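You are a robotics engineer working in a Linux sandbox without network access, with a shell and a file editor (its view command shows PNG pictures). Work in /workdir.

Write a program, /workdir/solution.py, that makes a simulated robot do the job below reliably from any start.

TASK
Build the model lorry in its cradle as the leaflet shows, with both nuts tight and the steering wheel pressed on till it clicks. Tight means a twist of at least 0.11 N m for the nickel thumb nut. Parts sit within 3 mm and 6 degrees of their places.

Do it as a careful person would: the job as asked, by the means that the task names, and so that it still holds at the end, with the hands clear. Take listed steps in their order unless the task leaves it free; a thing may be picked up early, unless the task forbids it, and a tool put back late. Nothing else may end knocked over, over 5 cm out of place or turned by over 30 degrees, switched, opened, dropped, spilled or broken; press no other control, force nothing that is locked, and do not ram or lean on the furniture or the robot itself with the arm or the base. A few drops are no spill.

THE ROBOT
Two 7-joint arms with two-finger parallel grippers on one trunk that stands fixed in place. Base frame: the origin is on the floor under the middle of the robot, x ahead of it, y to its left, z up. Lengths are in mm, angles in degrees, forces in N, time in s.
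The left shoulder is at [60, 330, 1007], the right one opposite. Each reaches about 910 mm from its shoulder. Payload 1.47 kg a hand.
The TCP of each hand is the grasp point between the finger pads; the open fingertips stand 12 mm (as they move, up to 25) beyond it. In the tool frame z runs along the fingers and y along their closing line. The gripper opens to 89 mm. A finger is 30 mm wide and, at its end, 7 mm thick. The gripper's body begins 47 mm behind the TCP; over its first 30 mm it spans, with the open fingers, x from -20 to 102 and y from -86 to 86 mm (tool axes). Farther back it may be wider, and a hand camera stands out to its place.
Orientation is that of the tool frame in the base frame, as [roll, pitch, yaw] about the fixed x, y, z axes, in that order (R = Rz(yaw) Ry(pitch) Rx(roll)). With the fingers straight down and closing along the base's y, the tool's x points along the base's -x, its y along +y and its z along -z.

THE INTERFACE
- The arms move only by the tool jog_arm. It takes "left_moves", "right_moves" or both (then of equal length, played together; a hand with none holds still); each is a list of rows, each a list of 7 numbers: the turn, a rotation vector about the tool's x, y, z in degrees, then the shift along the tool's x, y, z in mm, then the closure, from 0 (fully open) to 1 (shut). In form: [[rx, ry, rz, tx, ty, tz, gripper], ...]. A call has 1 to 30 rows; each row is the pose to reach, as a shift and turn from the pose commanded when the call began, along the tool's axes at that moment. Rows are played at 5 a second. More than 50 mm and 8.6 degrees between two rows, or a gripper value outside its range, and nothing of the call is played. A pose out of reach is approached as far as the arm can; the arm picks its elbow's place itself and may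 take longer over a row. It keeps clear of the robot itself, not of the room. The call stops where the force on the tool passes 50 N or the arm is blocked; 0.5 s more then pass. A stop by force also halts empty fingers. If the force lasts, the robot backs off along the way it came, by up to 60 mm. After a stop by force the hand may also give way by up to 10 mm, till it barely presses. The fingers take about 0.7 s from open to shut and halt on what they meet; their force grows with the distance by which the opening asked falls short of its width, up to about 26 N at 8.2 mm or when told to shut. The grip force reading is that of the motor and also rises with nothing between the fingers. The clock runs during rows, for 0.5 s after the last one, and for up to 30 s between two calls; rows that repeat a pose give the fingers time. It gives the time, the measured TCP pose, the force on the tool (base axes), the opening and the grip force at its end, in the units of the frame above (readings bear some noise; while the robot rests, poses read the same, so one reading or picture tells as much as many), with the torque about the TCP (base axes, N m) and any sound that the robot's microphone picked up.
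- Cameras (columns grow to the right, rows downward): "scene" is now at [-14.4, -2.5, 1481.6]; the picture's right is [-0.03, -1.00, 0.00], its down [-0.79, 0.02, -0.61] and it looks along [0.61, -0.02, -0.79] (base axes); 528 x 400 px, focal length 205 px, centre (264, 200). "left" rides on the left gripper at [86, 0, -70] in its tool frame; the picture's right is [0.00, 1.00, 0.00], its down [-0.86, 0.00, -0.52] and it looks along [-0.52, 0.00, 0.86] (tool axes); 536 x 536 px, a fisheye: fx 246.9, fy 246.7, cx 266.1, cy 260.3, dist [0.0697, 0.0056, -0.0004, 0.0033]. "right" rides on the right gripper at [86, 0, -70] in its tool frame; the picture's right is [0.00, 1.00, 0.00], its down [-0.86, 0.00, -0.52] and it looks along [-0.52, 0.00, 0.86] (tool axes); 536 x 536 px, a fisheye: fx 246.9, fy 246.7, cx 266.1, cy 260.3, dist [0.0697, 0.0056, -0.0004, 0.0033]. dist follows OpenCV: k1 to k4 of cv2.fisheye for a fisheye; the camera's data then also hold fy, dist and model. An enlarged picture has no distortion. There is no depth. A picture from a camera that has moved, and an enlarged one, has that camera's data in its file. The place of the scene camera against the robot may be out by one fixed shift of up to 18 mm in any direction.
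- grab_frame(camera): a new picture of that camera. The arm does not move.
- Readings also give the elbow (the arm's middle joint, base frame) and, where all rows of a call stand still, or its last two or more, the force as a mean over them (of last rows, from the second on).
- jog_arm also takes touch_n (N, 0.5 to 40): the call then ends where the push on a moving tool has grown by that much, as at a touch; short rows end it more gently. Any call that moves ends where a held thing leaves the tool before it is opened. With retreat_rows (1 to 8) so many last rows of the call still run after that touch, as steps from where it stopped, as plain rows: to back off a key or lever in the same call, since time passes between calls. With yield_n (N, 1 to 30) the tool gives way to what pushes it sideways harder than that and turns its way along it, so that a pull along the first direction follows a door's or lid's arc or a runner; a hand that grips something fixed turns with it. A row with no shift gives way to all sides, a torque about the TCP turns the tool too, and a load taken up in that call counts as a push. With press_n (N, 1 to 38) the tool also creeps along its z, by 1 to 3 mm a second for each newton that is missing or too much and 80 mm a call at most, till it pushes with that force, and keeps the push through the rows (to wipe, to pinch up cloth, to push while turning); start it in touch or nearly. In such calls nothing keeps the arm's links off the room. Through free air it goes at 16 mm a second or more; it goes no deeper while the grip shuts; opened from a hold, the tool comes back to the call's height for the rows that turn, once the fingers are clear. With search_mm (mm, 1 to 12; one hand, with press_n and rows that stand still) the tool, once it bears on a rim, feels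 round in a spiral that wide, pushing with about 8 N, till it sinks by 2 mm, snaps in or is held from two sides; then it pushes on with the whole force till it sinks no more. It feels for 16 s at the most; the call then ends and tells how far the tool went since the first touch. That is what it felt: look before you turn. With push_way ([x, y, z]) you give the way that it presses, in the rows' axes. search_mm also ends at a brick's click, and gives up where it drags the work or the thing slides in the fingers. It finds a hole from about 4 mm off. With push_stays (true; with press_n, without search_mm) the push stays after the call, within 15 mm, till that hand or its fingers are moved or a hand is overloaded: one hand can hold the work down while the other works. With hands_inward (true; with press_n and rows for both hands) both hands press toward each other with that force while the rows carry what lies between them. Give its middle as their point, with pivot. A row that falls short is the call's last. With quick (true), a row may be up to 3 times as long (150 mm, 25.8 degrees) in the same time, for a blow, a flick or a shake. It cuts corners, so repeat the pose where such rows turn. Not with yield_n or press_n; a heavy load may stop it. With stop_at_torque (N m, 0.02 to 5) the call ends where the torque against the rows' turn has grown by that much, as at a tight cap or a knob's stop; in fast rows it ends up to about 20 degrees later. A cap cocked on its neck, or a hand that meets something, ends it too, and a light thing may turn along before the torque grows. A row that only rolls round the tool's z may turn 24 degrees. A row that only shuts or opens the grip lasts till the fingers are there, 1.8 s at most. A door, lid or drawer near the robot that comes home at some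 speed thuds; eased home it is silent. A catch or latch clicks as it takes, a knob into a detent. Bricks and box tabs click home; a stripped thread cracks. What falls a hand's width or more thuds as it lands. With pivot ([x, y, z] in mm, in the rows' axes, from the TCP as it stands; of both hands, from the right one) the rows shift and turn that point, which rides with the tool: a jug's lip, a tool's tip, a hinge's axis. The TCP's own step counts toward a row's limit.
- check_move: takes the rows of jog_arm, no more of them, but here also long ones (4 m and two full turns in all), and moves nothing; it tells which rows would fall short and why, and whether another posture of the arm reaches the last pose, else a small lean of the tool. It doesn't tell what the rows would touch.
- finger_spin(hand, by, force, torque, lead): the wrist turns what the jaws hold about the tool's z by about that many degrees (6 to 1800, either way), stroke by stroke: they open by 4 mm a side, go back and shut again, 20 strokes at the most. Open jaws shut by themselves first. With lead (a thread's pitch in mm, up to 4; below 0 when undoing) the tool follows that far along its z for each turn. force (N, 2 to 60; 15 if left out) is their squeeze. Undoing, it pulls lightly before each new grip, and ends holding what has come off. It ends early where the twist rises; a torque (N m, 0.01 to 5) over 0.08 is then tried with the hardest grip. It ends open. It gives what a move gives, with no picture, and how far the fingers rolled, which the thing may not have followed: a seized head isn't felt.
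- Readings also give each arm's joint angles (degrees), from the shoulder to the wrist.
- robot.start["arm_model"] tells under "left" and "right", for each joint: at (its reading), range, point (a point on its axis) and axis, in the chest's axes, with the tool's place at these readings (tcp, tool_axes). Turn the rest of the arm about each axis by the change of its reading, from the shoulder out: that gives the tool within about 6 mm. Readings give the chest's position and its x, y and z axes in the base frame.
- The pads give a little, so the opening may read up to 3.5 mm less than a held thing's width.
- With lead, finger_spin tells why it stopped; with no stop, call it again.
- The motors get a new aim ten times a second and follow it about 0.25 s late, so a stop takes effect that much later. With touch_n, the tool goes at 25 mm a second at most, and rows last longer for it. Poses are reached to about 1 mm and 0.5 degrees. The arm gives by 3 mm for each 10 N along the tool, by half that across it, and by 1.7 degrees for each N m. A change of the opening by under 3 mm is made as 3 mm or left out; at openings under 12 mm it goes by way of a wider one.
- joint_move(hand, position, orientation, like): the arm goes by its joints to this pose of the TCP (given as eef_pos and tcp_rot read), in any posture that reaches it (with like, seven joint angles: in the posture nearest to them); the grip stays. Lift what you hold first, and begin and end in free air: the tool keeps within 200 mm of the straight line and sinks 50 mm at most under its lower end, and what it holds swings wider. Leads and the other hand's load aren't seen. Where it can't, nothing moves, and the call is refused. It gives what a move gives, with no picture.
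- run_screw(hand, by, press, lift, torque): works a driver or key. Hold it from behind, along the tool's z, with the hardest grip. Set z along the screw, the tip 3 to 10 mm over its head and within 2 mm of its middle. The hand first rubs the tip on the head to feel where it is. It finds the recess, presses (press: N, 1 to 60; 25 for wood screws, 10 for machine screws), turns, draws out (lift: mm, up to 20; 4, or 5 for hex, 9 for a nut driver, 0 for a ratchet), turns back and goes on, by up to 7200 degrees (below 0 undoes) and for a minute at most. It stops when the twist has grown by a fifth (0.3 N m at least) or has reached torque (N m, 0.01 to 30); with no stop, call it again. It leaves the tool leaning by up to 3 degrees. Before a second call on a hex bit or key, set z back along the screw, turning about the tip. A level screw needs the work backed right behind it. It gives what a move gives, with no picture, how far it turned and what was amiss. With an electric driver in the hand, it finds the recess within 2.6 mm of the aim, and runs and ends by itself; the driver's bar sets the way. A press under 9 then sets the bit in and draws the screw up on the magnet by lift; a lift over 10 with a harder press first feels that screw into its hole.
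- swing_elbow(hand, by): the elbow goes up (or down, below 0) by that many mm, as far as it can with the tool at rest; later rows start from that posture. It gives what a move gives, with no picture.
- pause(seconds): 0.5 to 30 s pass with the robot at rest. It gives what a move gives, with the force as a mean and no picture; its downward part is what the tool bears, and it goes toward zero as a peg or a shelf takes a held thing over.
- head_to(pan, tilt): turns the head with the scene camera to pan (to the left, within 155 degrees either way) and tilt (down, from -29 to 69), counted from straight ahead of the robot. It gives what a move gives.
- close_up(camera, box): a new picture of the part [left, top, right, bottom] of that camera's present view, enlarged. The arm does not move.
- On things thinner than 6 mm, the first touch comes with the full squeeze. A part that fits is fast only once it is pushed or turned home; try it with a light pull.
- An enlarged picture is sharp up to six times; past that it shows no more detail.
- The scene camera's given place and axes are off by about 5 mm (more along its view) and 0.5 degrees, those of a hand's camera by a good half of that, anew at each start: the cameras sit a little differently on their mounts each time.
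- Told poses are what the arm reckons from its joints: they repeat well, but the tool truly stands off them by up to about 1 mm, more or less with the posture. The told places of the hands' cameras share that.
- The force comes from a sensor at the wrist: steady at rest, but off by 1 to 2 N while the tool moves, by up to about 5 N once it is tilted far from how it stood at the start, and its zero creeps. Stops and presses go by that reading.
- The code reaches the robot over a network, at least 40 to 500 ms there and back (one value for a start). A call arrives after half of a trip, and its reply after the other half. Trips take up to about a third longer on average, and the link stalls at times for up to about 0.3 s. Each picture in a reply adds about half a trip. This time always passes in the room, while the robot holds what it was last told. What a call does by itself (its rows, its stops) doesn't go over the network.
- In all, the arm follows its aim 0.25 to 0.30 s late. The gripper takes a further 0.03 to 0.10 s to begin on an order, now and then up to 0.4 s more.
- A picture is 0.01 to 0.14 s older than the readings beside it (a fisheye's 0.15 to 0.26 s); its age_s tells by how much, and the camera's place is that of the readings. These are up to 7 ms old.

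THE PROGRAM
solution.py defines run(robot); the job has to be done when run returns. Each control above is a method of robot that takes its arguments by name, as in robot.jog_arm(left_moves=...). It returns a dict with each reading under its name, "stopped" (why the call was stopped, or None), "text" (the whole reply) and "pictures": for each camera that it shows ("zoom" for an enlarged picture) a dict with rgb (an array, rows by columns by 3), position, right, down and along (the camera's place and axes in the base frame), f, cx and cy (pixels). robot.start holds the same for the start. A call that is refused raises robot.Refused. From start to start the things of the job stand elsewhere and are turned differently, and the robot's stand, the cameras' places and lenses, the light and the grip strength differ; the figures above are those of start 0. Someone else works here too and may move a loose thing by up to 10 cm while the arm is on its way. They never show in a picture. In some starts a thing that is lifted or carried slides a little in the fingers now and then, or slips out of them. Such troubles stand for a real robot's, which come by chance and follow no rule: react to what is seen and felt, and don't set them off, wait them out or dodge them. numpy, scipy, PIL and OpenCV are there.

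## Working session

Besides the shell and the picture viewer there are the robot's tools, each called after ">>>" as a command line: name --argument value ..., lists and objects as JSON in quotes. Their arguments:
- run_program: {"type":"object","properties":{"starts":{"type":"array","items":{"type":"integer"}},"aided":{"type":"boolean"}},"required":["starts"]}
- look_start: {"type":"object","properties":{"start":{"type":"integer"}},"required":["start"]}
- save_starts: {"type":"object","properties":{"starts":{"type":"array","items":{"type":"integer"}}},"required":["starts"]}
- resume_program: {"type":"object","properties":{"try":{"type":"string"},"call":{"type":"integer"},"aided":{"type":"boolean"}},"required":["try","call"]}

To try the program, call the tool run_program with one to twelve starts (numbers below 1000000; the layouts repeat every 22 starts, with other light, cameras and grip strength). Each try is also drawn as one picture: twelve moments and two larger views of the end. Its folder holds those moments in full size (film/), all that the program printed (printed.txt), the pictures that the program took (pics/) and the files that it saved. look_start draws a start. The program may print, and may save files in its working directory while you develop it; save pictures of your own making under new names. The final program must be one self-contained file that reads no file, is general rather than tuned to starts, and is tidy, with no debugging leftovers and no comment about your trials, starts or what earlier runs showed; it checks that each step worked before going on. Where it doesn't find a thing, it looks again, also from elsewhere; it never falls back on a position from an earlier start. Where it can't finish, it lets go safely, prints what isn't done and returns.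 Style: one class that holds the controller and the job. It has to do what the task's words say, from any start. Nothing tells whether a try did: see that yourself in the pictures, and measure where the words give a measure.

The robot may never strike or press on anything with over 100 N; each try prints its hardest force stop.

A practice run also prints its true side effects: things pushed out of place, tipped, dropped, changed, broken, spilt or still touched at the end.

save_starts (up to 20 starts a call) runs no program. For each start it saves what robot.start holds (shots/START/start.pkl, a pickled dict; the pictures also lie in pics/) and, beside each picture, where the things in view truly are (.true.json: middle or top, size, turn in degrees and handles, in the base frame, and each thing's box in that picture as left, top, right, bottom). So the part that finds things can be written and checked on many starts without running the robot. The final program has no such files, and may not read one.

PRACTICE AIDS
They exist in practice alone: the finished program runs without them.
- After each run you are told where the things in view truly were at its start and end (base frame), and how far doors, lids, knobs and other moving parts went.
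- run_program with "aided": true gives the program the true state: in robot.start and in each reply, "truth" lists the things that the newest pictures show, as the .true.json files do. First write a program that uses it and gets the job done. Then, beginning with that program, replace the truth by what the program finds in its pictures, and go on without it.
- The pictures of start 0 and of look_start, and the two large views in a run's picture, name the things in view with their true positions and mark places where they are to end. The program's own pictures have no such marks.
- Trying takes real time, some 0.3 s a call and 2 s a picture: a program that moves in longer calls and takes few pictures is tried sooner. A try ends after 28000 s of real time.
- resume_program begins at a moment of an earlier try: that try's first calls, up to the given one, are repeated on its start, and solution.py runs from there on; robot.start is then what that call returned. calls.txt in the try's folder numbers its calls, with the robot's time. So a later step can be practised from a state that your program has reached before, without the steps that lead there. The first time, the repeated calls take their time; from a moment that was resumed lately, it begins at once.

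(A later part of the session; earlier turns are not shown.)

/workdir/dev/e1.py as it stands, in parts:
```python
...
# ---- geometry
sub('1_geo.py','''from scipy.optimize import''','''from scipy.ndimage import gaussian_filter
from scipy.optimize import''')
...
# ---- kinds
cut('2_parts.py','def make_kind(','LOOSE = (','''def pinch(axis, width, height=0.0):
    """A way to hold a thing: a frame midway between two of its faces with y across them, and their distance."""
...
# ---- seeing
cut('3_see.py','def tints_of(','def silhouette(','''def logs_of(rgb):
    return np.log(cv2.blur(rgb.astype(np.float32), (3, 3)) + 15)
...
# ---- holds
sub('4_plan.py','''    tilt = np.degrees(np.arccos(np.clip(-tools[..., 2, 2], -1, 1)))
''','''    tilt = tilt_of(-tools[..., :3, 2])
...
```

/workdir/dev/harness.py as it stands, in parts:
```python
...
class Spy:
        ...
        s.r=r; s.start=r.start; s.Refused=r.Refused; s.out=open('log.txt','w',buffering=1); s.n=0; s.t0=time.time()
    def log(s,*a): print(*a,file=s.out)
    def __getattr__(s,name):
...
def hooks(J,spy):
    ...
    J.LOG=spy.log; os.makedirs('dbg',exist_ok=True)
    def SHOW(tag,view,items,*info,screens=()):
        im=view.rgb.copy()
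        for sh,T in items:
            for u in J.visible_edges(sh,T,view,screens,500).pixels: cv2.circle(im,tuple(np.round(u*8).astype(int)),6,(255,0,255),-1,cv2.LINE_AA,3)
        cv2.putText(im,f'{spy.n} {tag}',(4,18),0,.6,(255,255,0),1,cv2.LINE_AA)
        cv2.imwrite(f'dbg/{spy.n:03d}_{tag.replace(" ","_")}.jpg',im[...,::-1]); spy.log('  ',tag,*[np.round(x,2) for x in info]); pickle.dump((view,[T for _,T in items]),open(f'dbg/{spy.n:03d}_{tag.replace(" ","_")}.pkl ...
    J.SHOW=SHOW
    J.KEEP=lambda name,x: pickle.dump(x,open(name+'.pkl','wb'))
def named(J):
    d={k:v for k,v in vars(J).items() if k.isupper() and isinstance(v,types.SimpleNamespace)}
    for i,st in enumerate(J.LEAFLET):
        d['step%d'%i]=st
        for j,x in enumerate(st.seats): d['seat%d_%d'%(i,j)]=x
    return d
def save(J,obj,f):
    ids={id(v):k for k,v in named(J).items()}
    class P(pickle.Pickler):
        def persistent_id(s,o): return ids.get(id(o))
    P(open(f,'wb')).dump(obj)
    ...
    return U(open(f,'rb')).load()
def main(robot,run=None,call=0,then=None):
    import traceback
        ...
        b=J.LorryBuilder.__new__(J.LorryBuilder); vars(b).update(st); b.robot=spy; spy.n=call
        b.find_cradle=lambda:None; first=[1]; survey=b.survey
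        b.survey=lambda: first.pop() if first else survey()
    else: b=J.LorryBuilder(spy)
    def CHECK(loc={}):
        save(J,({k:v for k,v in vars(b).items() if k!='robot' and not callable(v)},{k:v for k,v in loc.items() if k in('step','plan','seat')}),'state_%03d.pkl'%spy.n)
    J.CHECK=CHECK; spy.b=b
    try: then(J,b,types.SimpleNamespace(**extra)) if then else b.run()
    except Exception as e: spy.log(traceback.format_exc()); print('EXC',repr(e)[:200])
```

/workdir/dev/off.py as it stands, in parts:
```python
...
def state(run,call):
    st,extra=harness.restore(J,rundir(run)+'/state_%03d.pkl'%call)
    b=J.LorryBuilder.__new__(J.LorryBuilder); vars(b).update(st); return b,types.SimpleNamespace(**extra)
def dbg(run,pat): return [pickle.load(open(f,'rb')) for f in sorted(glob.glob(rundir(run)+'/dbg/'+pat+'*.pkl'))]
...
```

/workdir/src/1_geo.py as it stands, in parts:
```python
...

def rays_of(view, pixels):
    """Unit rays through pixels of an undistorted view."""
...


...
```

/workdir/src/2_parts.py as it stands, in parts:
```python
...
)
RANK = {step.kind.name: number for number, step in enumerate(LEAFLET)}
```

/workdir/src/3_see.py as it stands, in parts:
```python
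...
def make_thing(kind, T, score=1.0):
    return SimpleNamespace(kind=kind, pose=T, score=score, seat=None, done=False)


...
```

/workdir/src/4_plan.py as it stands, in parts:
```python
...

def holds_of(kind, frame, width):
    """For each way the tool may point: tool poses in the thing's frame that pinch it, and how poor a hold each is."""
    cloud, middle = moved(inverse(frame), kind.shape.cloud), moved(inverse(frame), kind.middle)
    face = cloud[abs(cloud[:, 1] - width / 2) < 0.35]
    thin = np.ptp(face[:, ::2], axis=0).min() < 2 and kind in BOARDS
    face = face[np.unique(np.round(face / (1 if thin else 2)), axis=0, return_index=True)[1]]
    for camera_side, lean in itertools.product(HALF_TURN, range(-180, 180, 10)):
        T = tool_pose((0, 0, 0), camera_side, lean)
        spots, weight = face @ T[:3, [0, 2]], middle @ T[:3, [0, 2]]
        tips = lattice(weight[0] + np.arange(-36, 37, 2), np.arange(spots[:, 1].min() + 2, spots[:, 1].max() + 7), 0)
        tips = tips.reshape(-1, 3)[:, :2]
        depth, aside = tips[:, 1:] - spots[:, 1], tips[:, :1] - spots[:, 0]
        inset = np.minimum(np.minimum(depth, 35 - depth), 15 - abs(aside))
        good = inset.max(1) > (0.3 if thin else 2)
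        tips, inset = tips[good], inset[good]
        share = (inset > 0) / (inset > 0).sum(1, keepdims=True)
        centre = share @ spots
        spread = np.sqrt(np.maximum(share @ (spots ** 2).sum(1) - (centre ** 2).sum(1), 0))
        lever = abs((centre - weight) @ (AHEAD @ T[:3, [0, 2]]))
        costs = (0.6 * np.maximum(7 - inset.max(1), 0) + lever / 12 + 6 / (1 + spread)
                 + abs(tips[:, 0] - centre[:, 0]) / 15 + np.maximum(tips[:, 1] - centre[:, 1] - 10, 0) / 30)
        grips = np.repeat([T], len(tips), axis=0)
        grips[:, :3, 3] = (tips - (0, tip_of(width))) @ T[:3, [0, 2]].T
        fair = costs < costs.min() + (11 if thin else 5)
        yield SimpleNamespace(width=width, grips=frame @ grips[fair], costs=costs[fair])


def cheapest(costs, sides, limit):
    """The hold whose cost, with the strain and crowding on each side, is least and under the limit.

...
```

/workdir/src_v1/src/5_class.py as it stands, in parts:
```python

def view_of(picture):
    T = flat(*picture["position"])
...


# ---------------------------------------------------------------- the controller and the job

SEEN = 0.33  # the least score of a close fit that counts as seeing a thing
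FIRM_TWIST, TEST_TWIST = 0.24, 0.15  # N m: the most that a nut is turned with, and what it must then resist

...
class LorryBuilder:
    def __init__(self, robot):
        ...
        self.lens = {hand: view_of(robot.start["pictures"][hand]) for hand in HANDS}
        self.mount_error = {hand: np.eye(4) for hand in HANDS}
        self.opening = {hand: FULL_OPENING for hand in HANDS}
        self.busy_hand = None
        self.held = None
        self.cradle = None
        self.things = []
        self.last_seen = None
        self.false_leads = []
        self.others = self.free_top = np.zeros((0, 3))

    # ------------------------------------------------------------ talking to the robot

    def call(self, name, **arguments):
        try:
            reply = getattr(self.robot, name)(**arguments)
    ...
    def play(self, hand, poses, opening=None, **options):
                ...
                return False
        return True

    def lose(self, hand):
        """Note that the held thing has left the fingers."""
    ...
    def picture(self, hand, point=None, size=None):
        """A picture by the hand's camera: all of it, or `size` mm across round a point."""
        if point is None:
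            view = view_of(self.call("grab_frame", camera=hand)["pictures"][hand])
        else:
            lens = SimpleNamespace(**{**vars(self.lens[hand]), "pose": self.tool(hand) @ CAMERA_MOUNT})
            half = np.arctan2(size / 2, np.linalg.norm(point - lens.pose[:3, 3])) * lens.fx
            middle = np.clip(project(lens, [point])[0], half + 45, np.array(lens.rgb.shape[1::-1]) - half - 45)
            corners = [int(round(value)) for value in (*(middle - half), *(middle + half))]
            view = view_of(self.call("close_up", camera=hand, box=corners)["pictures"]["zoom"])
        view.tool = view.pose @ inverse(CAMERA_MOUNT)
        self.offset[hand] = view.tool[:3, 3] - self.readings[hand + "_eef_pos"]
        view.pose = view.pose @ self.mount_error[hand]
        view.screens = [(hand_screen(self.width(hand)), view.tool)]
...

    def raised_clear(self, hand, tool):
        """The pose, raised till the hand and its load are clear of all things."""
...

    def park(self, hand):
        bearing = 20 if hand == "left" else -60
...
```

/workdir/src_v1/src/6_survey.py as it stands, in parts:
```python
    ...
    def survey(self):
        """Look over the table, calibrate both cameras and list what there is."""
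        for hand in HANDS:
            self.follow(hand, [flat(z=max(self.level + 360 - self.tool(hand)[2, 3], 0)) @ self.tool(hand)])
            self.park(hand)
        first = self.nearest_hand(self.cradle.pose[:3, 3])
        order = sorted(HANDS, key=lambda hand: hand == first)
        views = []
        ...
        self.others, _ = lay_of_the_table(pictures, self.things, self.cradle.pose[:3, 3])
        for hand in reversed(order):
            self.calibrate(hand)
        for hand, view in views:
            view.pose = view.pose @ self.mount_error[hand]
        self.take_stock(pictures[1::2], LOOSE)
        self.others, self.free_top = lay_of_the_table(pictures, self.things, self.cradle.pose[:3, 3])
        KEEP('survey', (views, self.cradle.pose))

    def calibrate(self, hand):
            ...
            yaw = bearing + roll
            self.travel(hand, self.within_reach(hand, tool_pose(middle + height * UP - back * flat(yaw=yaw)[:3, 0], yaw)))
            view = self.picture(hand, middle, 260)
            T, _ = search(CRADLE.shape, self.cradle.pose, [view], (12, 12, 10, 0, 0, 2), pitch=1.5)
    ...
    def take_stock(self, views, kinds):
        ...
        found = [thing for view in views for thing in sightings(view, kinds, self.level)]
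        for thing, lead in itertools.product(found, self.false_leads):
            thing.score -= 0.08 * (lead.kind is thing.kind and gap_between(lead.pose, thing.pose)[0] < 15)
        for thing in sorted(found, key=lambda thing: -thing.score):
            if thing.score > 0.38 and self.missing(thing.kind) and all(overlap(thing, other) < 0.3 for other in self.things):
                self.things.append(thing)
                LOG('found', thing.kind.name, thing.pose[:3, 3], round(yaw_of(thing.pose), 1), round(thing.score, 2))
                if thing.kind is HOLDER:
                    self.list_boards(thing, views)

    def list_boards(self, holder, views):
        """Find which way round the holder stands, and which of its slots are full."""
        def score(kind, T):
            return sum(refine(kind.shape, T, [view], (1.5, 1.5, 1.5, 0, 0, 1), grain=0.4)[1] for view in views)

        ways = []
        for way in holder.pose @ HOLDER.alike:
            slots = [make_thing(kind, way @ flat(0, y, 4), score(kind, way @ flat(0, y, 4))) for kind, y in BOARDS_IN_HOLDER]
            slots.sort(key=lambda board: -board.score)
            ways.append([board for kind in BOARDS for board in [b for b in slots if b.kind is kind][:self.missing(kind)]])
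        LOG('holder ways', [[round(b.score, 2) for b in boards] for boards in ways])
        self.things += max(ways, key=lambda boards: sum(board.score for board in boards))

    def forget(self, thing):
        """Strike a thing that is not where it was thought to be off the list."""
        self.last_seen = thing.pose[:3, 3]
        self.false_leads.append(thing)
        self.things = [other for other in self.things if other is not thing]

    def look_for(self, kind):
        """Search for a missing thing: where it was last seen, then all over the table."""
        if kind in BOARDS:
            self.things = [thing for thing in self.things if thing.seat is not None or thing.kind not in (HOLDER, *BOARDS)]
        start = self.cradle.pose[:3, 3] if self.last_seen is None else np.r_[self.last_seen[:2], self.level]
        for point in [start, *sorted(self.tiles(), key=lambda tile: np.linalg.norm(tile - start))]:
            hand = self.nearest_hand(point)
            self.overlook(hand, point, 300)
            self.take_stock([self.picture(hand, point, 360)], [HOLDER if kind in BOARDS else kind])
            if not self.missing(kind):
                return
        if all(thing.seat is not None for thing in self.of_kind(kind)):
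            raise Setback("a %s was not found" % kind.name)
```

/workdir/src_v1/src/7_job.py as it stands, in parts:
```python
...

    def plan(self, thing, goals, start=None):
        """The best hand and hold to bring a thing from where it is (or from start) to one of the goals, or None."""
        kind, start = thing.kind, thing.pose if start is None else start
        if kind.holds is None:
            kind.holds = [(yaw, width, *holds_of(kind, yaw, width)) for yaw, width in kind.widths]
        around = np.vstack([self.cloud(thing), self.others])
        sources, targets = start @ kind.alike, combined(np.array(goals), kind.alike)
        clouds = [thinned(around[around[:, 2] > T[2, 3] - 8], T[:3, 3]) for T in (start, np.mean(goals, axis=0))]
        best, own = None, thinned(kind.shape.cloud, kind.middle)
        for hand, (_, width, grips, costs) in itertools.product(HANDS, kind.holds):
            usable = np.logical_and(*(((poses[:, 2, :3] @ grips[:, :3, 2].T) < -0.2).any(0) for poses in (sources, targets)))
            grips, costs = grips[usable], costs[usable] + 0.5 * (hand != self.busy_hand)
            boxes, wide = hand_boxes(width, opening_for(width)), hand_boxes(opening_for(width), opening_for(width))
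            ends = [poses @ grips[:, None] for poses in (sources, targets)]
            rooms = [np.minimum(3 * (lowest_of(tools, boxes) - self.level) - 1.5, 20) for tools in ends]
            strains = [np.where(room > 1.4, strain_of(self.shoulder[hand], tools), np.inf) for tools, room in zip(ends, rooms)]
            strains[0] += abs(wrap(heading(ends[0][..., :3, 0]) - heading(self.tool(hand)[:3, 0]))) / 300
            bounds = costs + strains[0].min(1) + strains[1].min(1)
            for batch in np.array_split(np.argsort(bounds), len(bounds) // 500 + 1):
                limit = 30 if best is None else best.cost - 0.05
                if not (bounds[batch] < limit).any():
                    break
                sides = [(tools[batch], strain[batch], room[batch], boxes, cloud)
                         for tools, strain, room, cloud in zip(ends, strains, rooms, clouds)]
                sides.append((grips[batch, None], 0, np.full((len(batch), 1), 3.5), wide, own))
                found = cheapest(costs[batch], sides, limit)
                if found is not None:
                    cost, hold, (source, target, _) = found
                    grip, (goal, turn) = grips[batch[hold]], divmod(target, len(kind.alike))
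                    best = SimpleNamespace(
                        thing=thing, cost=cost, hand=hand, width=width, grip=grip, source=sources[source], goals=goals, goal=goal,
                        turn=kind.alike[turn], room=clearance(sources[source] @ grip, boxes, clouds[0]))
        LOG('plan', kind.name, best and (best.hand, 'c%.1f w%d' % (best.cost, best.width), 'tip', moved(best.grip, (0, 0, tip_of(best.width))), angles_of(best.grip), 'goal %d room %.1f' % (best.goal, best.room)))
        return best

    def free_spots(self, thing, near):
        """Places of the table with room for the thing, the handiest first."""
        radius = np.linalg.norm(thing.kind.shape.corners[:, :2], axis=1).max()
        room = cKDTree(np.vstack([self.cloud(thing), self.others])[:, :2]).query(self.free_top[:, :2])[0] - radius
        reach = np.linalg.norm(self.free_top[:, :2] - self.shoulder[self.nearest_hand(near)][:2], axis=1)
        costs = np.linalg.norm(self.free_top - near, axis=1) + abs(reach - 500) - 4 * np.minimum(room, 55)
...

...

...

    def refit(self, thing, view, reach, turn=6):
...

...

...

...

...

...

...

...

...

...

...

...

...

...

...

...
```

```bash
cd /workdir; cat > dev/e2.py <<'E'
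from ed import *
cut('4_plan.py','def holds_of(','def cheapest(','''def holds_of(kind, frame, width):
    """For each way the tool may point at a thing: the places from which it pinches it, and how poor a hold each is."""
    cloud, middle = moved(inverse(frame), kind.shape.cloud), moved(inverse(frame), kind.middle)
    face = cloud[(abs(cloud[:, 1] - width / 2) < 0.35) & (abs(cloud[:, 0]) < 55)]
    sides = np.ptp(face[:, ::2], axis=0)
    thin = kind in BOARDS and sides.min() < 2
    face = face[np.unique(np.round(face / (1 if thin else max(2, np.sqrt(sides.prod()) / 14))), axis=0, return_index=True)[1]]
    for camera_side, lean in itertools.product(HALF_TURN, range(-180, 180, 10)):
        T = tool_pose((0, 0, 0), camera_side, lean)
        spots, weight = face @ T[:3, [0, 2]], middle @ T[:3, [0, 2]]
        tips = lattice(weight[0] + np.arange(-36, 37, 2), np.arange(spots[:, 1].min() + 2, spots[:, 1].max() + 7), 0)
        tips = tips.reshape(-1, 3)[:, :2]
        depth, aside = tips[:, 1:] - spots[:, 1], tips[:, :1] - spots[:, 0]
        inset = np.minimum(np.minimum(depth, 35 - depth), 15 - abs(aside))
        good = inset.max(1) > (0.3 if thin else 2)
        tips, inset = tips[good], inset[good]
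        share = (inset > 0) / (inset > 0).sum(1, keepdims=True)
        centre = share @ spots
        spread = np.sqrt(np.maximum(share @ (spots ** 2).sum(1) - (centre ** 2).sum(1), 0))
        lever = abs((centre - weight) @ (AHEAD @ T[:3, [0, 2]]))
        costs = (0.6 * np.maximum(7 - inset.max(1), 0) + lever / 12 + 6 / (1 + spread)
                 + abs(tips[:, 0] - centre[:, 0]) / 15 + np.maximum(tips[:, 1] - centre[:, 1] - 10, 0) / 30)
        fair = costs < costs.min() + (11 if thin else 5)
        places = moved(frame, (tips[fair] - (0, tip_of(width))) @ T[:3, [0, 2]].T)
        yield SimpleNamespace(width=width, turn=frame @ T, places=places, costs=costs[fair])


''')
# ---- class
cut('5_class.py','def view_of(','# ---------------------------------------------------------------- the controller','''def view_of(picture, usual_tone=None):
    T = flat(*picture["position"])
    T[:3, :3] = Rotation.from_matrix(np.array([picture[name] for name in ("right", "down", "along")]).T).as_matrix()
    return SimpleNamespace(rgb=picture["rgb"], pose=T, fx=picture["f"], fy=picture.get("fy", picture["f"]),
                           cx=picture["cx"], cy=picture["cy"], dist=picture.get("dist"), screens=[], mask=None,
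                           tone=tone_of(picture["rgb"], usual_tone))


''')
sub('5_class.py','''        self.false_leads = []
''','''        self.false_leads = []
        self.failed_holds = []
        self.searches = 0
''')
cut('5_class.py','''        if point is None:
            view = view_of(''','''        view.tool = view.pose @ inverse''','''        if point is None:
            picture = self.call("grab_frame", camera=hand)["pictures"][hand]
        else:
            lens = SimpleNamespace(**{**vars(self.lens[hand]), "pose": self.tool(hand) @ CAMERA_MOUNT})
            half = np.arctan2(size / 2, np.linalg.norm(point - lens.pose[:3, 3])) * lens.fx
            middle = np.clip(project(lens, [point])[0], half + 45, np.array(lens.rgb.shape[1::-1]) - half - 45)
            corners = [int(round(value)) for value in (*(middle - half), *(middle + half))]
            picture = self.call("close_up", camera=hand, box=corners)["pictures"]["zoom"]
        view = view_of(picture, self.lens[hand].tone)
        self.lens[hand].tone = view.tone
''')
cut('5_class.py','    def raised_clear(','    def park(','''    def away(self, hand, tool):
        """The way to get clear of tall things: up, and for a hand that is far out, back."""
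        outward = (tool[:3, 3] - self.shoulder[hand]) * (1, 1, 0)
        far = np.clip((np.linalg.norm(outward) - 350) / 200, 0, 1)
        return (1 - 0.6 * far) * UP - far * outward / np.linalg.norm(outward)

    def raised_clear(self, hand, tool, opening=None):
        """The pose, raised and drawn back till the hand and its load are clear of all things."""
        boxes = self.bulk(hand, self.opening[hand] if opening is None else opening)
        cloud = self.cloud(self.held)
        for _ in range(100):
            reached = self.within_reach(hand, tool)
            if clearance(reached, boxes, cloud) < 13 or lowest_of(reached, boxes) < self.level + 5:
                tool = flat(z=4) @ tool
            elif clearance(reached, boxes, self.others) < 8:
                tool = flat(*6 * self.away(hand, tool)) @ tool
            else:
                break
        return reached

    def travel(self, hand, goal, opening=None, descend=True):
        """Go up, across over the things and round whatever is tall, and down to the goal (or stay above it)."""
        if self.busy_hand not in (None, hand):
            self.park(self.busy_hand)
        self.busy_hand = hand
        boxes = self.bulk(hand, self.opening[hand] if opening is None else opening)
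        way, cloud = self.sweep(hand, self.tool(hand), goal), thinned(self.cloud(self.held), np.full(3, 1e4))
        height = min(way[0][2, 3], goal[2, 3])
        while True:
            raised = [self.within_reach(hand, flat(z=max(height - T[2, 3], 0)) @ T) for T in way]
            if all(clearance(T, boxes, cloud) > 12 and lowest_of(T, boxes) > self.level + 12 for T in raised):
                break
            height += 6
        pulls, aways = np.zeros(len(raised)), [self.away(hand, T) for T in raised]
        for i in range(1, len(raised) - 1):
            while clearance(flat(*pulls[i] * aways[i]) @ raised[i], boxes, self.others) < 15 and pulls[i] < 250:
                pulls[i] += 10
        pulls[1:-1] = np.maximum(pulls[1:-1], np.maximum(pulls[2:], pulls[:-2]) - 15)
        stations = [self.within_reach(hand, flat(*pull * away) @ T) for pull, away, T in zip(pulls, aways, raised)]
        straight_up = [flat(z=min(raised[0][2, 3] - way[0][2, 3], 45)) @ way[0]]
        straight_down = [flat(z=min(raised[-1][2, 3] - goal[2, 3], 45)) @ goal]
        if not self.follow(hand, straight_up) or not self.follow(hand, stations + straight_down + [goal] * descend, opening):
            raise Setback("the %s arm was stopped on its way" % hand)

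''')
sub('5_class.py','''        self.busy_hand = None

    # ------------------------------------------------------------ getting''','''        self.busy_hand = None

    def unwind(self, hand):
        """If the arm's first joint is near its limit, take the twin posture in which it is not."""
        if abs(self.readings[hand + "_joint angles"][0]) > 140:
            self.park(hand)
            first, second, third, *rest = self.readings[hand + "_joint angles"]
            like = [wrap(first + 180), -second, wrap(third + 180), *rest]
            self.call("joint_move", hand=hand, position=self.readings[hand + "_eef_pos"],
                      orientation=self.readings[hand + "_tcp_rot"], like=like)

    # ------------------------------------------------------------ getting''') if 0 else None
E
cd dev; python3 e2.py; python3 - <<'E'
import sys; sys.path.insert(0,'/workdir/dev')
from off import *
for k in (*J.LOOSE[1:],*J.BOARDS):
    t=time.time(); out=[]
    for f,w in k.pinches:
        H=list(J.holds_of(k,f,w)); out.append('w%.0f n=%d'%(w,sum(len(h.costs) for h in H)))
    print(k.name,out,'%.1fs'%(time.time()-t),end='; ')
E
tail -8 ../src/5_class.py; head -5 ../src/6_survey.py; grep -n "REACH\|out of reach" ../runs/032*/log.txt | cut -c1-400 | head -3; grep -h -B3 "out of reach" ../runs/032*/log.txt | cut -c1-140 | head -5; grep -h joint ../runs/043*/log.txt | cut -c1-200
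```

```text
wheel set ['w4 n=124256', 'w38 n=46664'] 0.5s; chassis ['w44 n=130068', 'w14 n=219857'] 1.8s; load bed ['w58 n=100711'] 0.2s; nut ['w19 n=16190'] 0.0s; seat ['w32 n=34846', 'w12 n=46099'] 0.1s; bonnet ['w32 n=83250', 'w38 n=80665'] 0.3s; radiator ['w36 n=42845', 'w10 n=95775'] 0.3s; steering wheel ['w19 n=8142'] 0.0s; cab ['w48 n=146249', 'w40 n=155473'] 0.7s; roof ['w52 n=45250', 'w44 n=52754'] 0.1s; end board ['w2 n=97856', 'w41 n=33566', 'w28 n=49848'] 0.3s; side board ['w2 n=161242', 'w28 n=103900'] 1.0s;         if not self.follow(hand, straight_up) or not self.follow(hand, stations + straight_down + [goal] * descend, opening):
            raise Setback("the %s arm was stopped on its way" % hand)

    def park(self, hand):
        bearing = 20 if hand == "left" else -60
        place = self.shoulder[hand] + flat(yaw=bearing)[:3, 0] * 300
        self.travel(hand, tool_pose((*place[:2], self.level + 360), bearing))
        self.busy_hand = None

    # ------------------------------------------------------------ getting to know the place

    def nearest_hand(self, point):
        return min(HANDS, key=lambda hand: np.linalg.norm(point - self.shoulder[hand]))
2:616 1/1138 jog_a l 11  [581.1, -18.9, 905.2] [-179.9, 22.0, -135.2] w 88.9 F [0.0, -0.4, -0.5] [175, -71, -89, 81, -91, 105, -62]  {'left hand out of reach, approached as far as the arm can': 'row 5 (row 5: joint 1 at its end (1 is at the shoulder); short by 14.0 mm and 8.0 degrees)'}
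615 1/1136 jog_a l 2  [604.7, 3.2, 919.2] [179.9, 0.6, -135.3] w 51.9 F [-0.4, -0.5, -0.2] [171, -58, -107, 72, -56, 86, -78]  
616 1/1138 jog_a l 11  [581.1, -18.9, 905.2] [-179.9, 22.0, -135.2] w 88.9 F [0.0, -0.4, -0.5] [175, -71, -89, 81, -91, 105, -62]  {'left ha
68 6/129 joint r 0  [481.6, -499.3, 1001.6] [-179.9, 0.1, -29.9] w 88.7 F [-0.1, 0.1, 0.2] [70, 27, -104, 114, 28, 75, -14]  
```

```bash
cd /workdir; cat > dev/e3.py <<'E'
from ed import *
sub('5_class.py','''        self.busy_hand = None

    # ------------------------------------------------------------ getting''','''        self.busy_hand = None

    def unwind(self, hand):
        """If the shoulder is wound up towards its limit, change to the twin posture in which it is not."""
        first, second = self.readings[hand + "_joint angles"][:2]
        if abs(first) < 120 or second > 0:
            return
        bearing = self.bearing(hand, self.tool(hand)[:3, 3])
        place = self.shoulder[hand] + flat(yaw=bearing)[:3, 0] * 460
        self.travel(hand, self.raised_clear(hand, tool_pose((*place[:2], self.level + 380), bearing)))
        first, second, third, *rest = self.readings[hand + "_joint angles"]
        if abs(first) > 40 and second < 0:
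            self.call("joint_move", hand=hand, position=self.readings[hand + "_eef_pos"],
                      orientation=self.readings[hand + "_tcp_rot"], like=[wrap(first + 180), -second, wrap(third + 180), *rest])

    # ------------------------------------------------------------ getting''')
sub('6_survey.py','''            self.travel(hand, self.within_reach(hand, tool_pose(middle + height * UP - back * flat(yaw=yaw)[:3, 0], yaw)))
''','''            self.travel(hand, self.raised_clear(hand, tool_pose(middle + height * UP - back * flat(yaw=yaw)[:3, 0], yaw)))
''')
sub('6_survey.py','''        for hand in reversed(order):
            self.calibrate(hand)
''','''        for hand in reversed(order):
            try:
                self.calibrate(hand)
            except Setback:
                if hand == first:
                    raise
                self.recover()
''')
sub('6_survey.py','''        first = self.nearest_hand(self.cradle.pose[:3, 3])
''','''        self.mount_error = {hand: np.eye(4) for hand in HANDS}
        first = self.nearest_hand(self.cradle.pose[:3, 3])
''')
sub('6_survey.py','''        for thing, lead in itertools.product(found, self.false_leads):
            thing.score -= 0.08 * (lead.kind is thing.kind and gap_between(lead.pose, thing.pose)[0] < 15)
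''','')
cut('6_survey.py','    def list_boards(',None,'''    def list_boards(self, holder, views):
        """Find which way round the holder stands, and which of its slots are full."""
        def board(kind, T):
            return make_thing(kind, T, np.mean([refine(kind.shape, T, [view], (1.5, 1.5, 1.5, 0, 0, 1), grain=0.4)[1] for view in views]))

        views = [weighed(view, SIDE_BOARD, self.things) for view in views if shows(view, holder.pose[:3, 3], 60)]
        ways = []
        for way in holder.pose @ HOLDER.alike:
            slots = sorted((board(kind, way @ flat(0, y, 4)) for kind, y in BOARDS_IN_HOLDER), key=lambda board: -board.score)
            ways.append([board for kind in BOARDS for board in [b for b in slots if b.kind is kind][:self.missing(kind)]])
        LOG('holder ways', [np.round([b.score for b in boards], 2) for boards in ways])
        self.things += [board for board in max(ways, key=lambda boards: sum(board.score for board in boards)) if board.score > 0.2]

    def in_holder(self, thing):
        return thing.kind in BOARDS and thing.seat is None and any(overlap(thing, holder) > 0.9 for holder in self.of_kind(HOLDER))

    def forget(self, *things):
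        """Strike things that are not where they were thought to be off the list."""
        self.last_seen = moved(things[0].pose, things[0].kind.middle)
        self.things = [other for other in self.things if not any(other is thing for thing in things)]

    def look_round(self, point, size):
        """Pictures of a place from three sides."""
        hand = self.nearest_hand(point)
        bearing, distance = self.bearing(hand, point), np.linalg.norm((point - self.shoulder[hand])[:2])
        lean = pose(point, np.interp(distance, (150, 300, 660, 820), (25, 0, 0, -35)) * flat(yaw=bearing)[:3, 1])
        rolls = np.array([-115, 0, 115]) * (1 if wrap(yaw_of(self.tool(hand)) - bearing) < 0 else -1)
        views = []
        for roll in rolls + 12 * (self.searches % 3 - 1):
            tool = lean @ tool_pose(max(75, 0.8 * size - 70) * UP, bearing + roll)
            self.travel(hand, self.raised_clear(hand, tool, FULL_OPENING), FULL_OPENING)
            views.append(self.picture(hand, point, size))
        return views

    def find_near(self, kind, place):
        """Look from three sides for a thing that lies near a place, any way up; lists it and tells whether it is there."""
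        views = [weighed(view, kind, self.things) for view in self.look_round(place, kind.size + 90)]
        KEEP('locate', (kind, views, self.things, place, self.level))
        thing = locate(kind, views, self.screens(flat(*place)), place, self.level)
        SHOW('locate ' + kind.name, views, [(kind.shape, thing.pose)], thing.score, moved(thing.pose, kind.middle), tilt_of(thing.pose[:3, 2]))
        if thing.score < LOCATED:
            return False
        self.things.append(thing)
        distance = cKDTree(moved(thing.pose, kind.shape.cloud)[:, :2]).query(self.others[:, :2])[0]
        self.others = self.others[distance > 20]
        if kind is HOLDER:
            self.list_boards(thing, views)
        return True

    def look_for(self, kind):
        """Search for a missing thing: where it was last seen, then all over the table."""
        self.searches += 1
        start = self.cradle.pose[:3, 3] if self.last_seen is None else np.r_[self.last_seen[:2], self.level]
        shift, tried = flat(yaw=137 * self.searches)[:3, 0] * 30, []
        for point in [start, *sorted(self.tiles() + shift, key=lambda tile: np.linalg.norm(tile - start))]:
            hand = self.nearest_hand(point)
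            self.overlook(hand, point, 260 if point is start else 320)
            view = weighed(self.picture(hand, point, 380), kind, self.things)
            leads = [lead for lead in patches(view, view.evidence > 0.75, kind, self.level)
                     if np.linalg.norm(self.free_top - lead, axis=1).min() < 65]
            SHOW('search ' + kind.name, view, [], leads)
            for lead in leads[:3] + [start + 20 * UP] * (point is start and self.last_seen is not None):
                if all(np.linalg.norm(lead - other) > 25 for other in tried):
                    tried.append(lead)
                    if self.find_near(kind, lead):
                        return
        raise Setback("a %s was not found" % kind.name)
''')
sub('5_class.py','''FIRM_TWIST,''','''LOCATED = 0.3  # the same for a thing that may lie any way up
FIRM_TWIST,''')
sub('5_class.py','''        self.false_leads = []
''','')
sub('1_geo.py','def rays_of(','''def shows(view, point, margin=0):
    """Whether a point lies in a view, at least so many pixels from its border."""
    pixel = project(view, [point])[0]
    return ((pixel > margin) & (pixel < np.array(view.rgb.shape[1::-1]) - margin)).all()


def rays_of(''')

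cut('7_job.py','    def plan(self','    # ------------------------------------------------------------ looking closely','''    def plan(self, thing, goals, start=None):
        """The best hand and hold to bring a thing from where it is (or from start) to one of the goals, or None."""
        kind, start = thing.kind, thing.pose if start is None else start
        if kind.holds is None:
            kind.holds = [holds for frame, width in kind.pinches for holds in holds_of(kind, frame, width)]
        around, own = np.vstack([self.cloud(thing), self.others]), thinned(kind.shape.cloud, kind.middle)
        ends = (start @ kind.alike, combined(np.array(goals), kind.alike))
        clouds = [thinned(around[around[:, 2] > moved(T, own)[:, 2].min() - 25], moved(T, kind.middle))
                  for T in (start, np.mean(goals, axis=0))]
        tilts = [[tilt_of(-poses[:, :3, :3] @ holds.turn[:3, 2]) for poses in ends] for holds in kind.holds]
        bounds = [holds.costs.min() + (source.min() + target.min()) / 12 for holds, (source, target) in zip(kind.holds, tilts)]
        best = None
        for number, hand in itertools.product(np.argsort(bounds), HANDS):
            limit = 30 if best is None else best.cost - 0.05
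            usable = [np.flatnonzero(tilt < min(MOST_TILT, tilt.min() + 35)) for tilt in tilts[number]]
            if bounds[number] >= limit or not all(map(len, usable)):
                continue
            found = self.best_hold(hand, kind.holds[number], [poses[i] for poses, i in zip(ends, usable)], [*clouds, own], limit)
            if found is not None:
                best, (goal, turn) = found, divmod(usable[1][found.target], len(kind.alike))
                vars(best).update(thing=thing, goals=goals, goal=goal, turn=kind.alike[turn])
        LOG('plan', kind.name, best and (best.hand, 'c%.1f w%d' % (best.cost, best.width), 'tip', moved(best.grip, (0, 0, tip_of(best.width))), angles_of(best.source @ best.grip), angles_of(goals[best.goal] @ best.turn @ best.grip), 'goal %d room %.1f' % (best.goal, best.room)))
        return best

    def best_hold(self, hand, holds, ends, clouds, limit):
        """Of holds that point one way, the best under a limit of cost for one of the poses at each end, or None."""
        width, grips = holds.width, np.repeat([holds.turn], len(holds.places), axis=0)
        grips[:, :3, 3] = holds.places
        if any(stretch_of(self.shoulder[hand], poses @ grips[0]).min() > 720 for poses in ends):
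            return None
        boxes, sides = hand_boxes(width, opening_for(width)), []
        for poses, cloud in zip(ends, clouds):
            tools = poses @ grips[:, None]
            room = np.minimum(3 * (lowest_of(tools, boxes) - self.level) - 1.5, 20)
            sides.append((tools, strain_of(self.shoulder[hand], tools), room, boxes, cloud))
        tools, strains = sides[0][:2]
        strains += abs(wrap(heading(tools[..., :3, 0]) - heading(self.tool(hand)[:3, 0]))) / 300
        for failed in self.failed_holds:
            strains += 2.0 * (np.linalg.norm((tools - failed) @ (20, 0, 20, 1), axis=-1) < 12)
        sides.append((grips[:, None], 0, np.full((len(grips), 1), 3.5), hand_boxes(*[opening_for(width)] * 2), clouds[2]))
        found = cheapest(holds.costs + 0.5 * (hand != self.busy_hand), sides, limit)
        if found is None:
            return None
        cost, hold, (source, target, _) = found
        return SimpleNamespace(cost=cost, hand=hand, width=width, grip=grips[hold], source=ends[0][source], target=target,
                               room=clearance(tools[hold, source], boxes, clouds[0]))

    def free_spots(self, thing, near):
        """Places of the table with room for the thing, the handiest first."""
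        room = cKDTree(np.vstack([self.cloud(thing), self.others])[:, :2]).query(self.free_top[:, :2])[0] - thing.kind.size / 2
        reach = np.linalg.norm(self.free_top[:, :2] - self.shoulder[self.nearest_hand(near)][:2], axis=1)
        costs = np.linalg.norm(self.free_top - near, axis=1) + abs(reach - 500) - 4 * np.minimum(room, 65)
        spots = []
        for spot in self.free_top[np.argsort(costs)][room[np.argsort(costs)] > min(15, room.max() - 15)]:
            if len(spots) < 6 and all(np.linalg.norm(spot - other) > 70 for other in spots):
                spots.append(spot)
        return spots

    def plan_stopover(self, thing, goals):
        """A plan to put the thing on a free spot, or None.

        It is to stand there so that another hold takes it to one of the goals, or else to be more upright than it is.
        """
        kind, spots = thing.kind, self.free_spots(thing, (thing.pose[:3, 3] + goals[0][:3, 3]) / 2)
        for spot in spots:
            stands = [flat(*spot, yaw) for yaw in np.arange(0, 1 if kind.spin is UP else kind.period, 45)]
            if self.plan(thing, stands) is not None:
                onward = [self.plan(thing, goals, T) for T in stands]
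                least = min((plan.cost for plan in onward if plan), default=0)
                stands = [T for T, plan in zip(stands, onward) if plan and plan.cost < least + 2]
                plan = self.plan(thing, stands) if stands else None
                if plan is not None:
                    return plan
        for tilt, spot in itertools.product(np.arange(20, tilt_of(thing.pose[:3, 2]) - 24, 14), spots[:2]):
            ways = np.concatenate([turns(axis, (tilt, -tilt)) for axis in (AHEAD, LEFT)])[:1 if kind.spin is UP else 4]
            stands = [flat(*spot - moved(T, kind.middle) * (1, 1, 0) - moved(T, kind.shape.corners)[:, 2].min() * UP) @ T
                      for T in combined(turns(UP, range(0, 360, 45)), ways)]
            plan = self.plan(thing, stands)
            if plan is not None:
                return plan
        return None

''')
cut('7_job.py','    def refit(','    def look_in_hand(','''    def refit(self, thing, view, reach=6):
        """Correct the place and heading of a loose thing; gives the fit's score."""
        kind, screens = thing.kind, self.screens(thing.pose, thing)
        view = weighed(view, kind, [other for other in self.things if other is not thing])
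        upright = tilt_of(thing.pose[:3, 2]) < 1
        turn, fits = 0 if upright and kind.spin is UP else 6, []
        for way in HALF_TURN if upright and kind.period == 360 else (0,):
            T, _ = search(kind.shape, thing.pose @ flat(yaw=way), [view], (reach, reach, 1, 0, 0, turn), screens, 0.8)
            T, _ = refine(kind.shape, T, [view], (2, 2, 0.5, 0, 0, turn / 2), screens, 0.3)
            fits.append(refine(kind.shape, T, [view], (1, 1, 0.3, 0, 0, turn / 4), screens, 0.15))
        T, score = max(fits, key=lambda fit: fit[1])
        SHOW('refit ' + kind.name, view, [(kind.shape, T)], [f[1] for f in fits], T[:3, 3] - thing.pose[:3, 3], wrap(yaw_of(T) - yaw_of(thing.pose)))
        if score > SEEN:
            thing.pose = T
        return score

''')
sub('7_job.py','(0.02 if doubt else 0.1)','(0.07 if doubt else 0.1)')
sub('7_job.py','if thing.done or kind is CRADLE]','if thing.done or kind in (CRADLE, HOLDER)]')
sub('7_job.py','''                if thing is guides[0] or (thing.seat is not None and RANK[thing.kind.name] > RANK.get(guides[0].kind.name, -1)):''','''                if thing is guides[0] or (thing.seat is not None and RANK[thing.kind.name] > RANK[guides[0].kind.name]):''')
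sub('2_parts.py','RANK = {step.kind.name: number for number, step in enumerate(LEAFLET)}','''RANK = {kind.name: number for number, kind in enumerate((CRADLE, *(step.kind for step in LEAFLET), HOLDER))}''')
cut('7_job.py','    def pick(self','    def load(self','''    def approach(self, plan):
        """Look at the plan's thing from close by; gives the plan for the thing as it is seen there."""
        thing = plan.thing
        for _ in range(3):
            hand, aim = plan.hand, plan.source @ plan.grip
            post, opening = flat(*45 * way_out(aim)) @ aim, min(max(plan.width + 24, 50), FULL_OPENING)
            if plan.width < 3:
                aside = np.sign(aim[:3, 1] @ (self.shoulder[hand] - aim[:3, 3]))
                post, opening = flat(z=25) @ aim @ flat(-20, 50 * aside), opening_for(plan.width)
            self.travel(hand, self.raised_clear(hand, post, opening), opening)
            if self.refit(thing, self.portrait(hand, thing)) < SEEN:
                with_holder = self.in_holder(thing) and thing.untouched
                self.forget(thing, *filter(self.in_holder, self.things * with_holder), *self.of_kind(HOLDER) * with_holder)
                raise Setback("the %s is not where it was" % thing.kind.name)
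            plan = self.plan(thing, plan.goals)
            if plan is None:
                raise Setback("no hold suits the " + thing.kind.name)
            if plan.hand == hand and np.less(gap_between(aim, plan.source @ plan.grip), (25, 25)).all():
                break
        return plan

    def pick(self, plan):
        """Take the plan's thing; gives the plan as it was carried out."""
        self.unwind(plan.hand)
        plan = self.approach(plan)
        thing, hand, aim = plan.thing, plan.hand, plan.source @ plan.grip
        lowest, way = lowest_of(aim, hand_boxes(plan.width, plan.width)), way_out(aim)
        lift = min(moved(thing.pose, thing.kind.shape.corners)[:, 2].max() + 8 - lowest, 45)
        opening = min(opening_for(plan.width) + np.clip(plan.room - 3, 0, 6), FULL_OPENING)
        self.travel(hand, flat(*lift * way) @ aim, opening)
        thing.untouched = False
        arrived = self.follow(hand, [flat(*6 * way) @ aim], touch_n=3)
        if arrived and moved(thing.pose, thing.kind.shape.corners)[:, 2].max() < self.level + 4:
            self.follow(hand, [flat(z=-5) @ aim], step=1, touch_n=1.5)
        elif arrived:
            self.follow(hand, [aim], step=3, touch_n=3)
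        arrived = gap_between(aim, self.tool(hand))[0] < 3
        if arrived:
            self.set_jaws(hand, 0)
        if not arrived or not max(plan.width - 4, 0.7) < self.width(hand) < plan.width + 2.5:
            self.set_jaws(hand, opening)
            self.follow(hand, [flat(*lift * way) @ aim])
            self.failed_holds.append(aim)
            self.forget(thing)
            raise Setback("the fingers %s the %s" % ("missed" if arrived else "met something beside", thing.kind.name))
        shift = (inverse(self.tool(hand)) @ plan.source - inverse(plan.grip))[:3, 3]
        LOG('grasp', shift, turn_of(inverse(self.tool(hand)) @ plan.source @ plan.grip), self.width(hand))
        thing.grip, self.held = plan.grip @ flat(-shift[0], 0, -shift[2]), thing
        return plan

''')
sub('3_see.py',', done=False)',', done=False, untouched=True)')
cut('7_job.py','    def release(self','    def insert(self','''    def release(self, hand, clear):
        """Open the jaws a little and draw the hand up."""
        thing, self.held = self.held, None
        thing.pose = self.tool(hand) @ inverse(thing.grip)
        self.set_jaws(hand, min(opening_for(self.width(hand)), FULL_OPENING))
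        self.follow(hand, [flat(*clear * way_out(self.tool(hand))) @ self.tool(hand)])

    def set_down(self, hand, place):
        """Put the held thing on the table, by touch. Unless it stands upright then, it has to be found anew."""
        thing = self.held
        self.travel(hand, flat(z=18) @ place @ thing.grip)
        self.descend(hand, (place @ thing.grip)[2, 3] - 12, self.load(hand))
        self.release(hand, 35)
        if tilt_of(thing.pose[:3, 2]) < 3 and abs(thing.pose[2, 3] - self.level) < 3 and thing.kind not in BOARDS:
            thing.pose = flat(*thing.pose[:2, 3], self.level, yaw_of(thing.pose))
        else:
            self.forget(thing)

    def put_aside(self, hand):
        """Put the held thing down on a free spot, tilted as it is."""
        thing, tool = self.held, self.tool(hand)
        tools = []
        for spot in self.free_spots(thing, tool[:3, 3]):
            turned_ = flat(yaw=self.bearing(hand, spot) - self.bearing(hand, tool[:3, 3])) @ tool
            place = turned_ @ inverse(thing.grip)
            lowest = min(moved(place, thing.kind.shape.corners)[:, 2].min(), lowest_of(turned_, self.bulk(hand, 0)[:-1]))
            tools.append(flat(*spot - np.r_[moved(place, thing.kind.middle)[:2], lowest]) @ turned_)
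        tool = min(tools, key=lambda tool: strain_of(self.shoulder[hand], tool) > 9)
        self.set_down(hand, self.within_reach(hand, tool) @ inverse(thing.grip))

''')
cut('7_job.py','    def place(self','    # ------------------------------------------------------------ fastening','''    def fit_in(self, step, plan, seat):
        """Get the held thing onto its seat, or at least well into what guides it there."""
        for attempt in range(3):
            left = self.insert(step, plan, seat, attempt > 0)
            if left < 2 or (attempt == 2 and left < min(step.entry - 4, 7)):
                return
            self.follow(plan.hand, [flat(z=step.entry + 5) @ self.tool(plan.hand)])
        raise Setback("the %s does not go onto its seat" % plan.thing.kind.name)

    def place(self, step, plan, seat):
        hand, thing = plan.hand, self.held
        self.fit_in(step, plan, seat)
        clicked = thing.kind is STEERING_WHEEL and self.press_on(hand)
        self.release(hand, step.entry + 15)
        if clicked:
            thing.pose, thing.seat = self.seat_pose(step, seat), seat
        else:
            self.check_seated(step, thing, seat, hand, step.rest)
        if thing.kind is STEERING_WHEEL and not clicked:
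            thing.seat = None
            raise Setback("the steering wheel does not click")
        thing.done = thing.kind is not NUT

    def stand_in_holder(self, board):
        """Stand a board in a free slot of the holder, upright or else on its end; tells whether there was a way to."""
        if not self.of_kind(HOLDER):
            self.look_for(HOLDER)
        holder, length = self.of_kind(HOLDER)[0], board.kind.shape.corners[:, 0].max()
        others = np.vstack([moved(thing.pose, thing.kind.shape.cloud) for thing in self.things if thing is not board and thing is not holder])
        slots = [flat(0, y, 4) for _, y in BOARDS_IN_HOLDER
                 if np.linalg.norm(others - moved(holder.pose, (0, y, 12)), axis=1).min() > 12]
        ways = [np.eye(4), pose((-14, 0, length), 90 * LEFT)]
        standing = abs(board.pose[2, 1]) < 0.2 and self.in_holder(board)
        for way in ways[:2 - standing]:
            step = make_step(board.kind, (HOLDER,), [slot @ way for slot in slots], 8)
            plan = self.plan(board, [self.seat_pose(step, seat) for seat in step.seats])
            if plan is not None:
                plan = self.pick(plan)
                self.fit_in(step, plan, step.seats[plan.goal])
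                self.release(plan.hand, 40)
                self.forget(board)
                return True
        return False

''')
sub('7_job.py','''        """Press the held steering wheel down till it clicks."""''','''        """Press the held steering wheel down; tells whether it clicked."""''')
sub('7_job.py','''                return
        raise Setback("the steering wheel does not click")
''','''                return True
        return False
''')
cut('7_job.py','    def advance(self','    def withdraw(self','''    def advance(self, step):
        """Do the next thing that a step of the leaflet needs."""
        kind = step.kind
        for thing in self.of_kind(kind):
            if thing.seat is not None and not thing.done:
                return self.screw_down(step, thing)
        loose = [thing for thing in self.of_kind(kind) if thing.seat is None]
        if self.missing(kind) and (self.last_seen is not None or not loose):
            return self.look_for(HOLDER if kind in BOARDS and self.missing(HOLDER) and self.searches % 3 < 2 else kind)
        seats = [seat for seat in step.seats if not any(seat is thing.seat for thing in self.things)]
        goals = [self.seat_pose(step, seat) for seat in seats]
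        strays = [thing for thing in loose if not thing.untouched] or loose
        plans = list(filter(None, (self.plan(thing, goals) for thing in strays)))
        if plans:
            plan = self.pick(min(plans, key=lambda plan: plan.cost))
            return self.place(step, plan, seats[plan.goal])
        if kind in BOARDS and self.stand_in_holder(strays[0]):
            return None
        plan = self.plan_stopover(strays[0], goals)
        if plan is None:
            self.forget(strays[0])
            raise Setback("no hold suits the " + kind.name)
        plan = self.pick(plan)
        return self.set_down(plan.hand, plan.goals[plan.goal] @ plan.turn)

    def recover(self):
        """After a setback: put down what is still held, and get the hand up."""
        hand = self.busy_hand
        for _ in range(3 * (hand is not None)):
            try:
                self.follow(hand, [self.within_reach(hand, flat(z=30) @ self.tool(hand))])
                if self.held is not None:
                    self.put_aside(hand)
                return
            except Setback as setback:
                print("Setback: %s." % setback)
                LOG('SETBACK', setback)

    def undone(self, step):
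        return len(step.seats) - sum(thing.done for thing in self.of_kind(step.kind))

    def persist(self, action, finished, tries):
        """Repeat an action till it is finished, recovering from setbacks."""
        for _ in range(tries):
            if finished():
                return
            CHECK()
            try:
                action()
            except Setback as setback:
                print("Setback: %s." % setback)
                LOG('SETBACK', setback)
                self.recover()
        if not finished():
            raise Setback("too many setbacks")

    def build(self):
        self.persist(self.survey, lambda: len(self.free_top), 3)
        for step in LEAFLET:
            self.persist(lambda: self.advance(step), lambda: not self.undone(step), 8 * len(step.seats) + 12)

''')
sub('6_survey.py','''        """Look over the table, calibrate both cameras and list what there is."""
''','''        """Look over the table, calibrate both cameras and list what there is."""
        if self.cradle is None:
            self.find_cradle()
''')
sub('6_survey.py','''        self.things.append(thing)
        distance =''','''        self.things.append(thing)
        self.last_seen, thing.untouched = None, False
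        distance =''')
E
cd dev; python3 e3.py; python3 - <<'E'
from ed import *
f='/workdir/dev/harness.py'
cut(f,"    def SHOW(","def named(",'''    def SHOW(tag,view,items,*info,screens=()):
        ims=[]
        for v in view if isinstance(view,list) else [view]:
            im=v.rgb.copy()
            for sh,T in items:
                for u in J.visible_edges(sh,T,v,screens,500).pixels: cv2.circle(im,tuple(np.round(u*8).astype(int)),6,(255,0,255),-1,cv2.LINE_AA,3)
            ims.append(cv2.resize(im,(536,536)))
        im=np.hstack(ims)
        cv2.putText(im,f'{spy.n} {tag}',(4,18),0,.6,(255,255,0),1,cv2.LINE_AA)
        cv2.imwrite(f'dbg/{spy.n:03d}_{tag.replace(" ","_")}.jpg',im[...,::-1]); spy.log('  ',tag,*[np.round(x,2).tolist() if tag[:6]=='search' else np.round(x,2) for x in info])
        if tag[:5] not in('lorry','locat'): pickle.dump((slim(view),[T for _,T in items]),open(f'dbg/{spy.n:03d}_{tag.replace(" ","_")}.pkl','wb'))
    J.SHOW=SHOW
    def KEEP(name,x):
        if name=='locate': save(J,(x[0],[slim(v) for v in x[1]],*x[2:],spy.truth()),'dbg/%03d_case.pkl'%spy.n)
        else: pickle.dump(x,open(name+'.pkl','wb'))
    J.KEEP=KEEP
def slim(v): return types.SimpleNamespace(**{**{k:x for k,x in vars(v).items() if k not in('evidence','depth')},'mask':None})
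''')
sub(f,"    def log(s,*a)","    def truth(s): return getattr(s,'__dict__').get('last',{}).get('truth')\n    def log(s,*a)")
cut(f,"        b.find_cradle=lambda","    else: b=J","        upgrade(J,b)\n")
sub(f,"def main(robot,run=None,call=0,then=None):",'''def upgrade(J,b):
    for k,v in dict(failed_holds=[],searches=0).items(): vars(b).setdefault(k,v)
    for v in b.lens.values():
        if 'tone' not in vars(v): v.tone=J.tone_of(v.rgb); v.mask=None
    for t in b.things: vars(t).setdefault('untouched',True)
def inject(J,b,spy,p,seed):
    """dev: open the jaws at a random moment of a carry"""
    rng=np.random.default_rng(seed); play=b.play; st={}
    def wrapped(hand,poses,opening=None,**opt):
        if b.held is None: st.clear()
        elif not opt:
            if 'left' not in st: st['left']=int(rng.choice([rng.integers(1,4),rng.integers(3,26)],p=[.3,.7])) if rng.random()<p(b.held) else 10**6
            if st['left']<len(poses):
                play(hand,poses[:st['left']]+poses[st['left']-1:st['left']] or poses[:1],opening); th=b.held; b.held=None
                w=b.width(hand); play(hand,[b.tool(hand)]*2,min(w+6,89)); play(hand,[b.tool(hand)]*2,0)
                spy.log('INJECT',th.kind.name,'height',J.moved(b.tool(hand)@J.inverse(th.grip),th.kind.shape.corners)[:,2].min().round()-740,'w',b.width(hand)); b.held=th; st['left']=10**6
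                if b.width(hand)<w-1 or b.width(hand)<0.5: b.lose(hand)
            st['left']-=len(poses)
        return play(hand,poses,opening,**opt)
    b.play=wrapped
def main(robot,run=None,call=0,then=None,drop=0):''')
sub(f,"    J.CHECK=CHECK; spy.b=b\n","    J.CHECK=CHECK; spy.b=b\n    if drop: inject(J,b,spy,lambda th:drop if not hasattr(th,'located') else drop/4,int(time.time()))\n")
sub(f,"lambda th:drop if not hasattr(th,'located') else drop/4","lambda th:drop if th.score!=th.score or id(th) in fresh else drop/5")
sub(f,"    J.CHECK=CHECK; spy.b=b\n","    J.CHECK=CHECK; spy.b=b\n    class Fresh:\n        def __contains__(s,i): return not any(i==id(t) for t in located)\n    located=[]; fresh=Fresh(); loc=J.locate\n    J.locate=lambda *a: (located.append(loc(*a)),located[-1])[1]\n")
sub('/workdir/dev/off.py','vars(b).update(st); return','vars(b).update(st); harness.upgrade(J,b); return')
E
cat > /workdir/dev/wrap.sh <<'E'
#!/bin/bash
# usage: [DROP=p] wrap.sh [RUN CALL]
if [ -n "$1" ]; then A=",'$1',$2"; fi
printf "import sys; sys.path.insert(0,'/workdir/dev')\nimport harness\ndef run(robot): harness.main(robot$A,drop=${DROP:-0})\n" > /workdir/solution.py
E
cat > t1.py <<'E'
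from off import *
import resource
for run in ('035_start3','041_start16'):
  for f in sorted(glob.glob(rundir(run)+'/state_*.pkl')):
    b,x=state(run,int(f[-7:-4]))
    if vars(x): continue
    b.shoulder; step=next(s for s in J.LEAFLET if b.undone(s))
    loose=[t for t in b.of_kind(step.kind) if t.seat is None]
    if not loose or any(t.seat is not None and not t.done for t in b.things): continue
    goals=[b.seat_pose(step,s) for s in step.seats if not any(s is t.seat for t in b.things)]
    t=time.time(); b.plan(loose[0],goals); print('    %.1fs'%(time.time()-t),resource.getrusage(0).ru_maxrss//1000)
E
python3 t1.py | sed 's/array//g; s/  */ /g' | paste - - | cut -c1-200
```

```text
Traceback (most recent call last):
  File "/workdir/dev/e3.py", line 2, in <module>
    sub('5_class.py','''        self.busy_hand = None
    ~~~^^^^^^^^^^^^^^^^^^^^^^^^^^^^^^^^^^^^^^^^^^^^^^
  File "/workdir/dev/ed.py", line 3, in sub
    s=open(f).read(); assert s.count(a)>=1,(f,a); open(f,'w').write(s.replace(a,b) if n==0 else s.replace(a,b,n))
                             ^^^^^^^^^^^^^
AssertionError: ('/workdir/src/5_class.py', '        self.busy_hand = None\n\n    # ------------------------------------------------------------ getting')
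Traceback (most recent call last):
  File "/workdir/dev/t1.py", line 11, in <module>
    t=time.time(); b.plan(loose[0],goals); print('    %.1fs'%(time.time()-t),resource.getrusage(0).ru_maxrss//1000)
                   ~~~~~~^^^^^^^^^^^^^^^^
  File "job.py", line 1302, in plan
    kind.holds = [(yaw, width, *holds_of(kind, yaw, width)) for yaw, width in kind.widths]
                                                                              ^^^^^^^^^^^
AttributeError: 'types.SimpleNamespace' object has no attribute 'widths'
```

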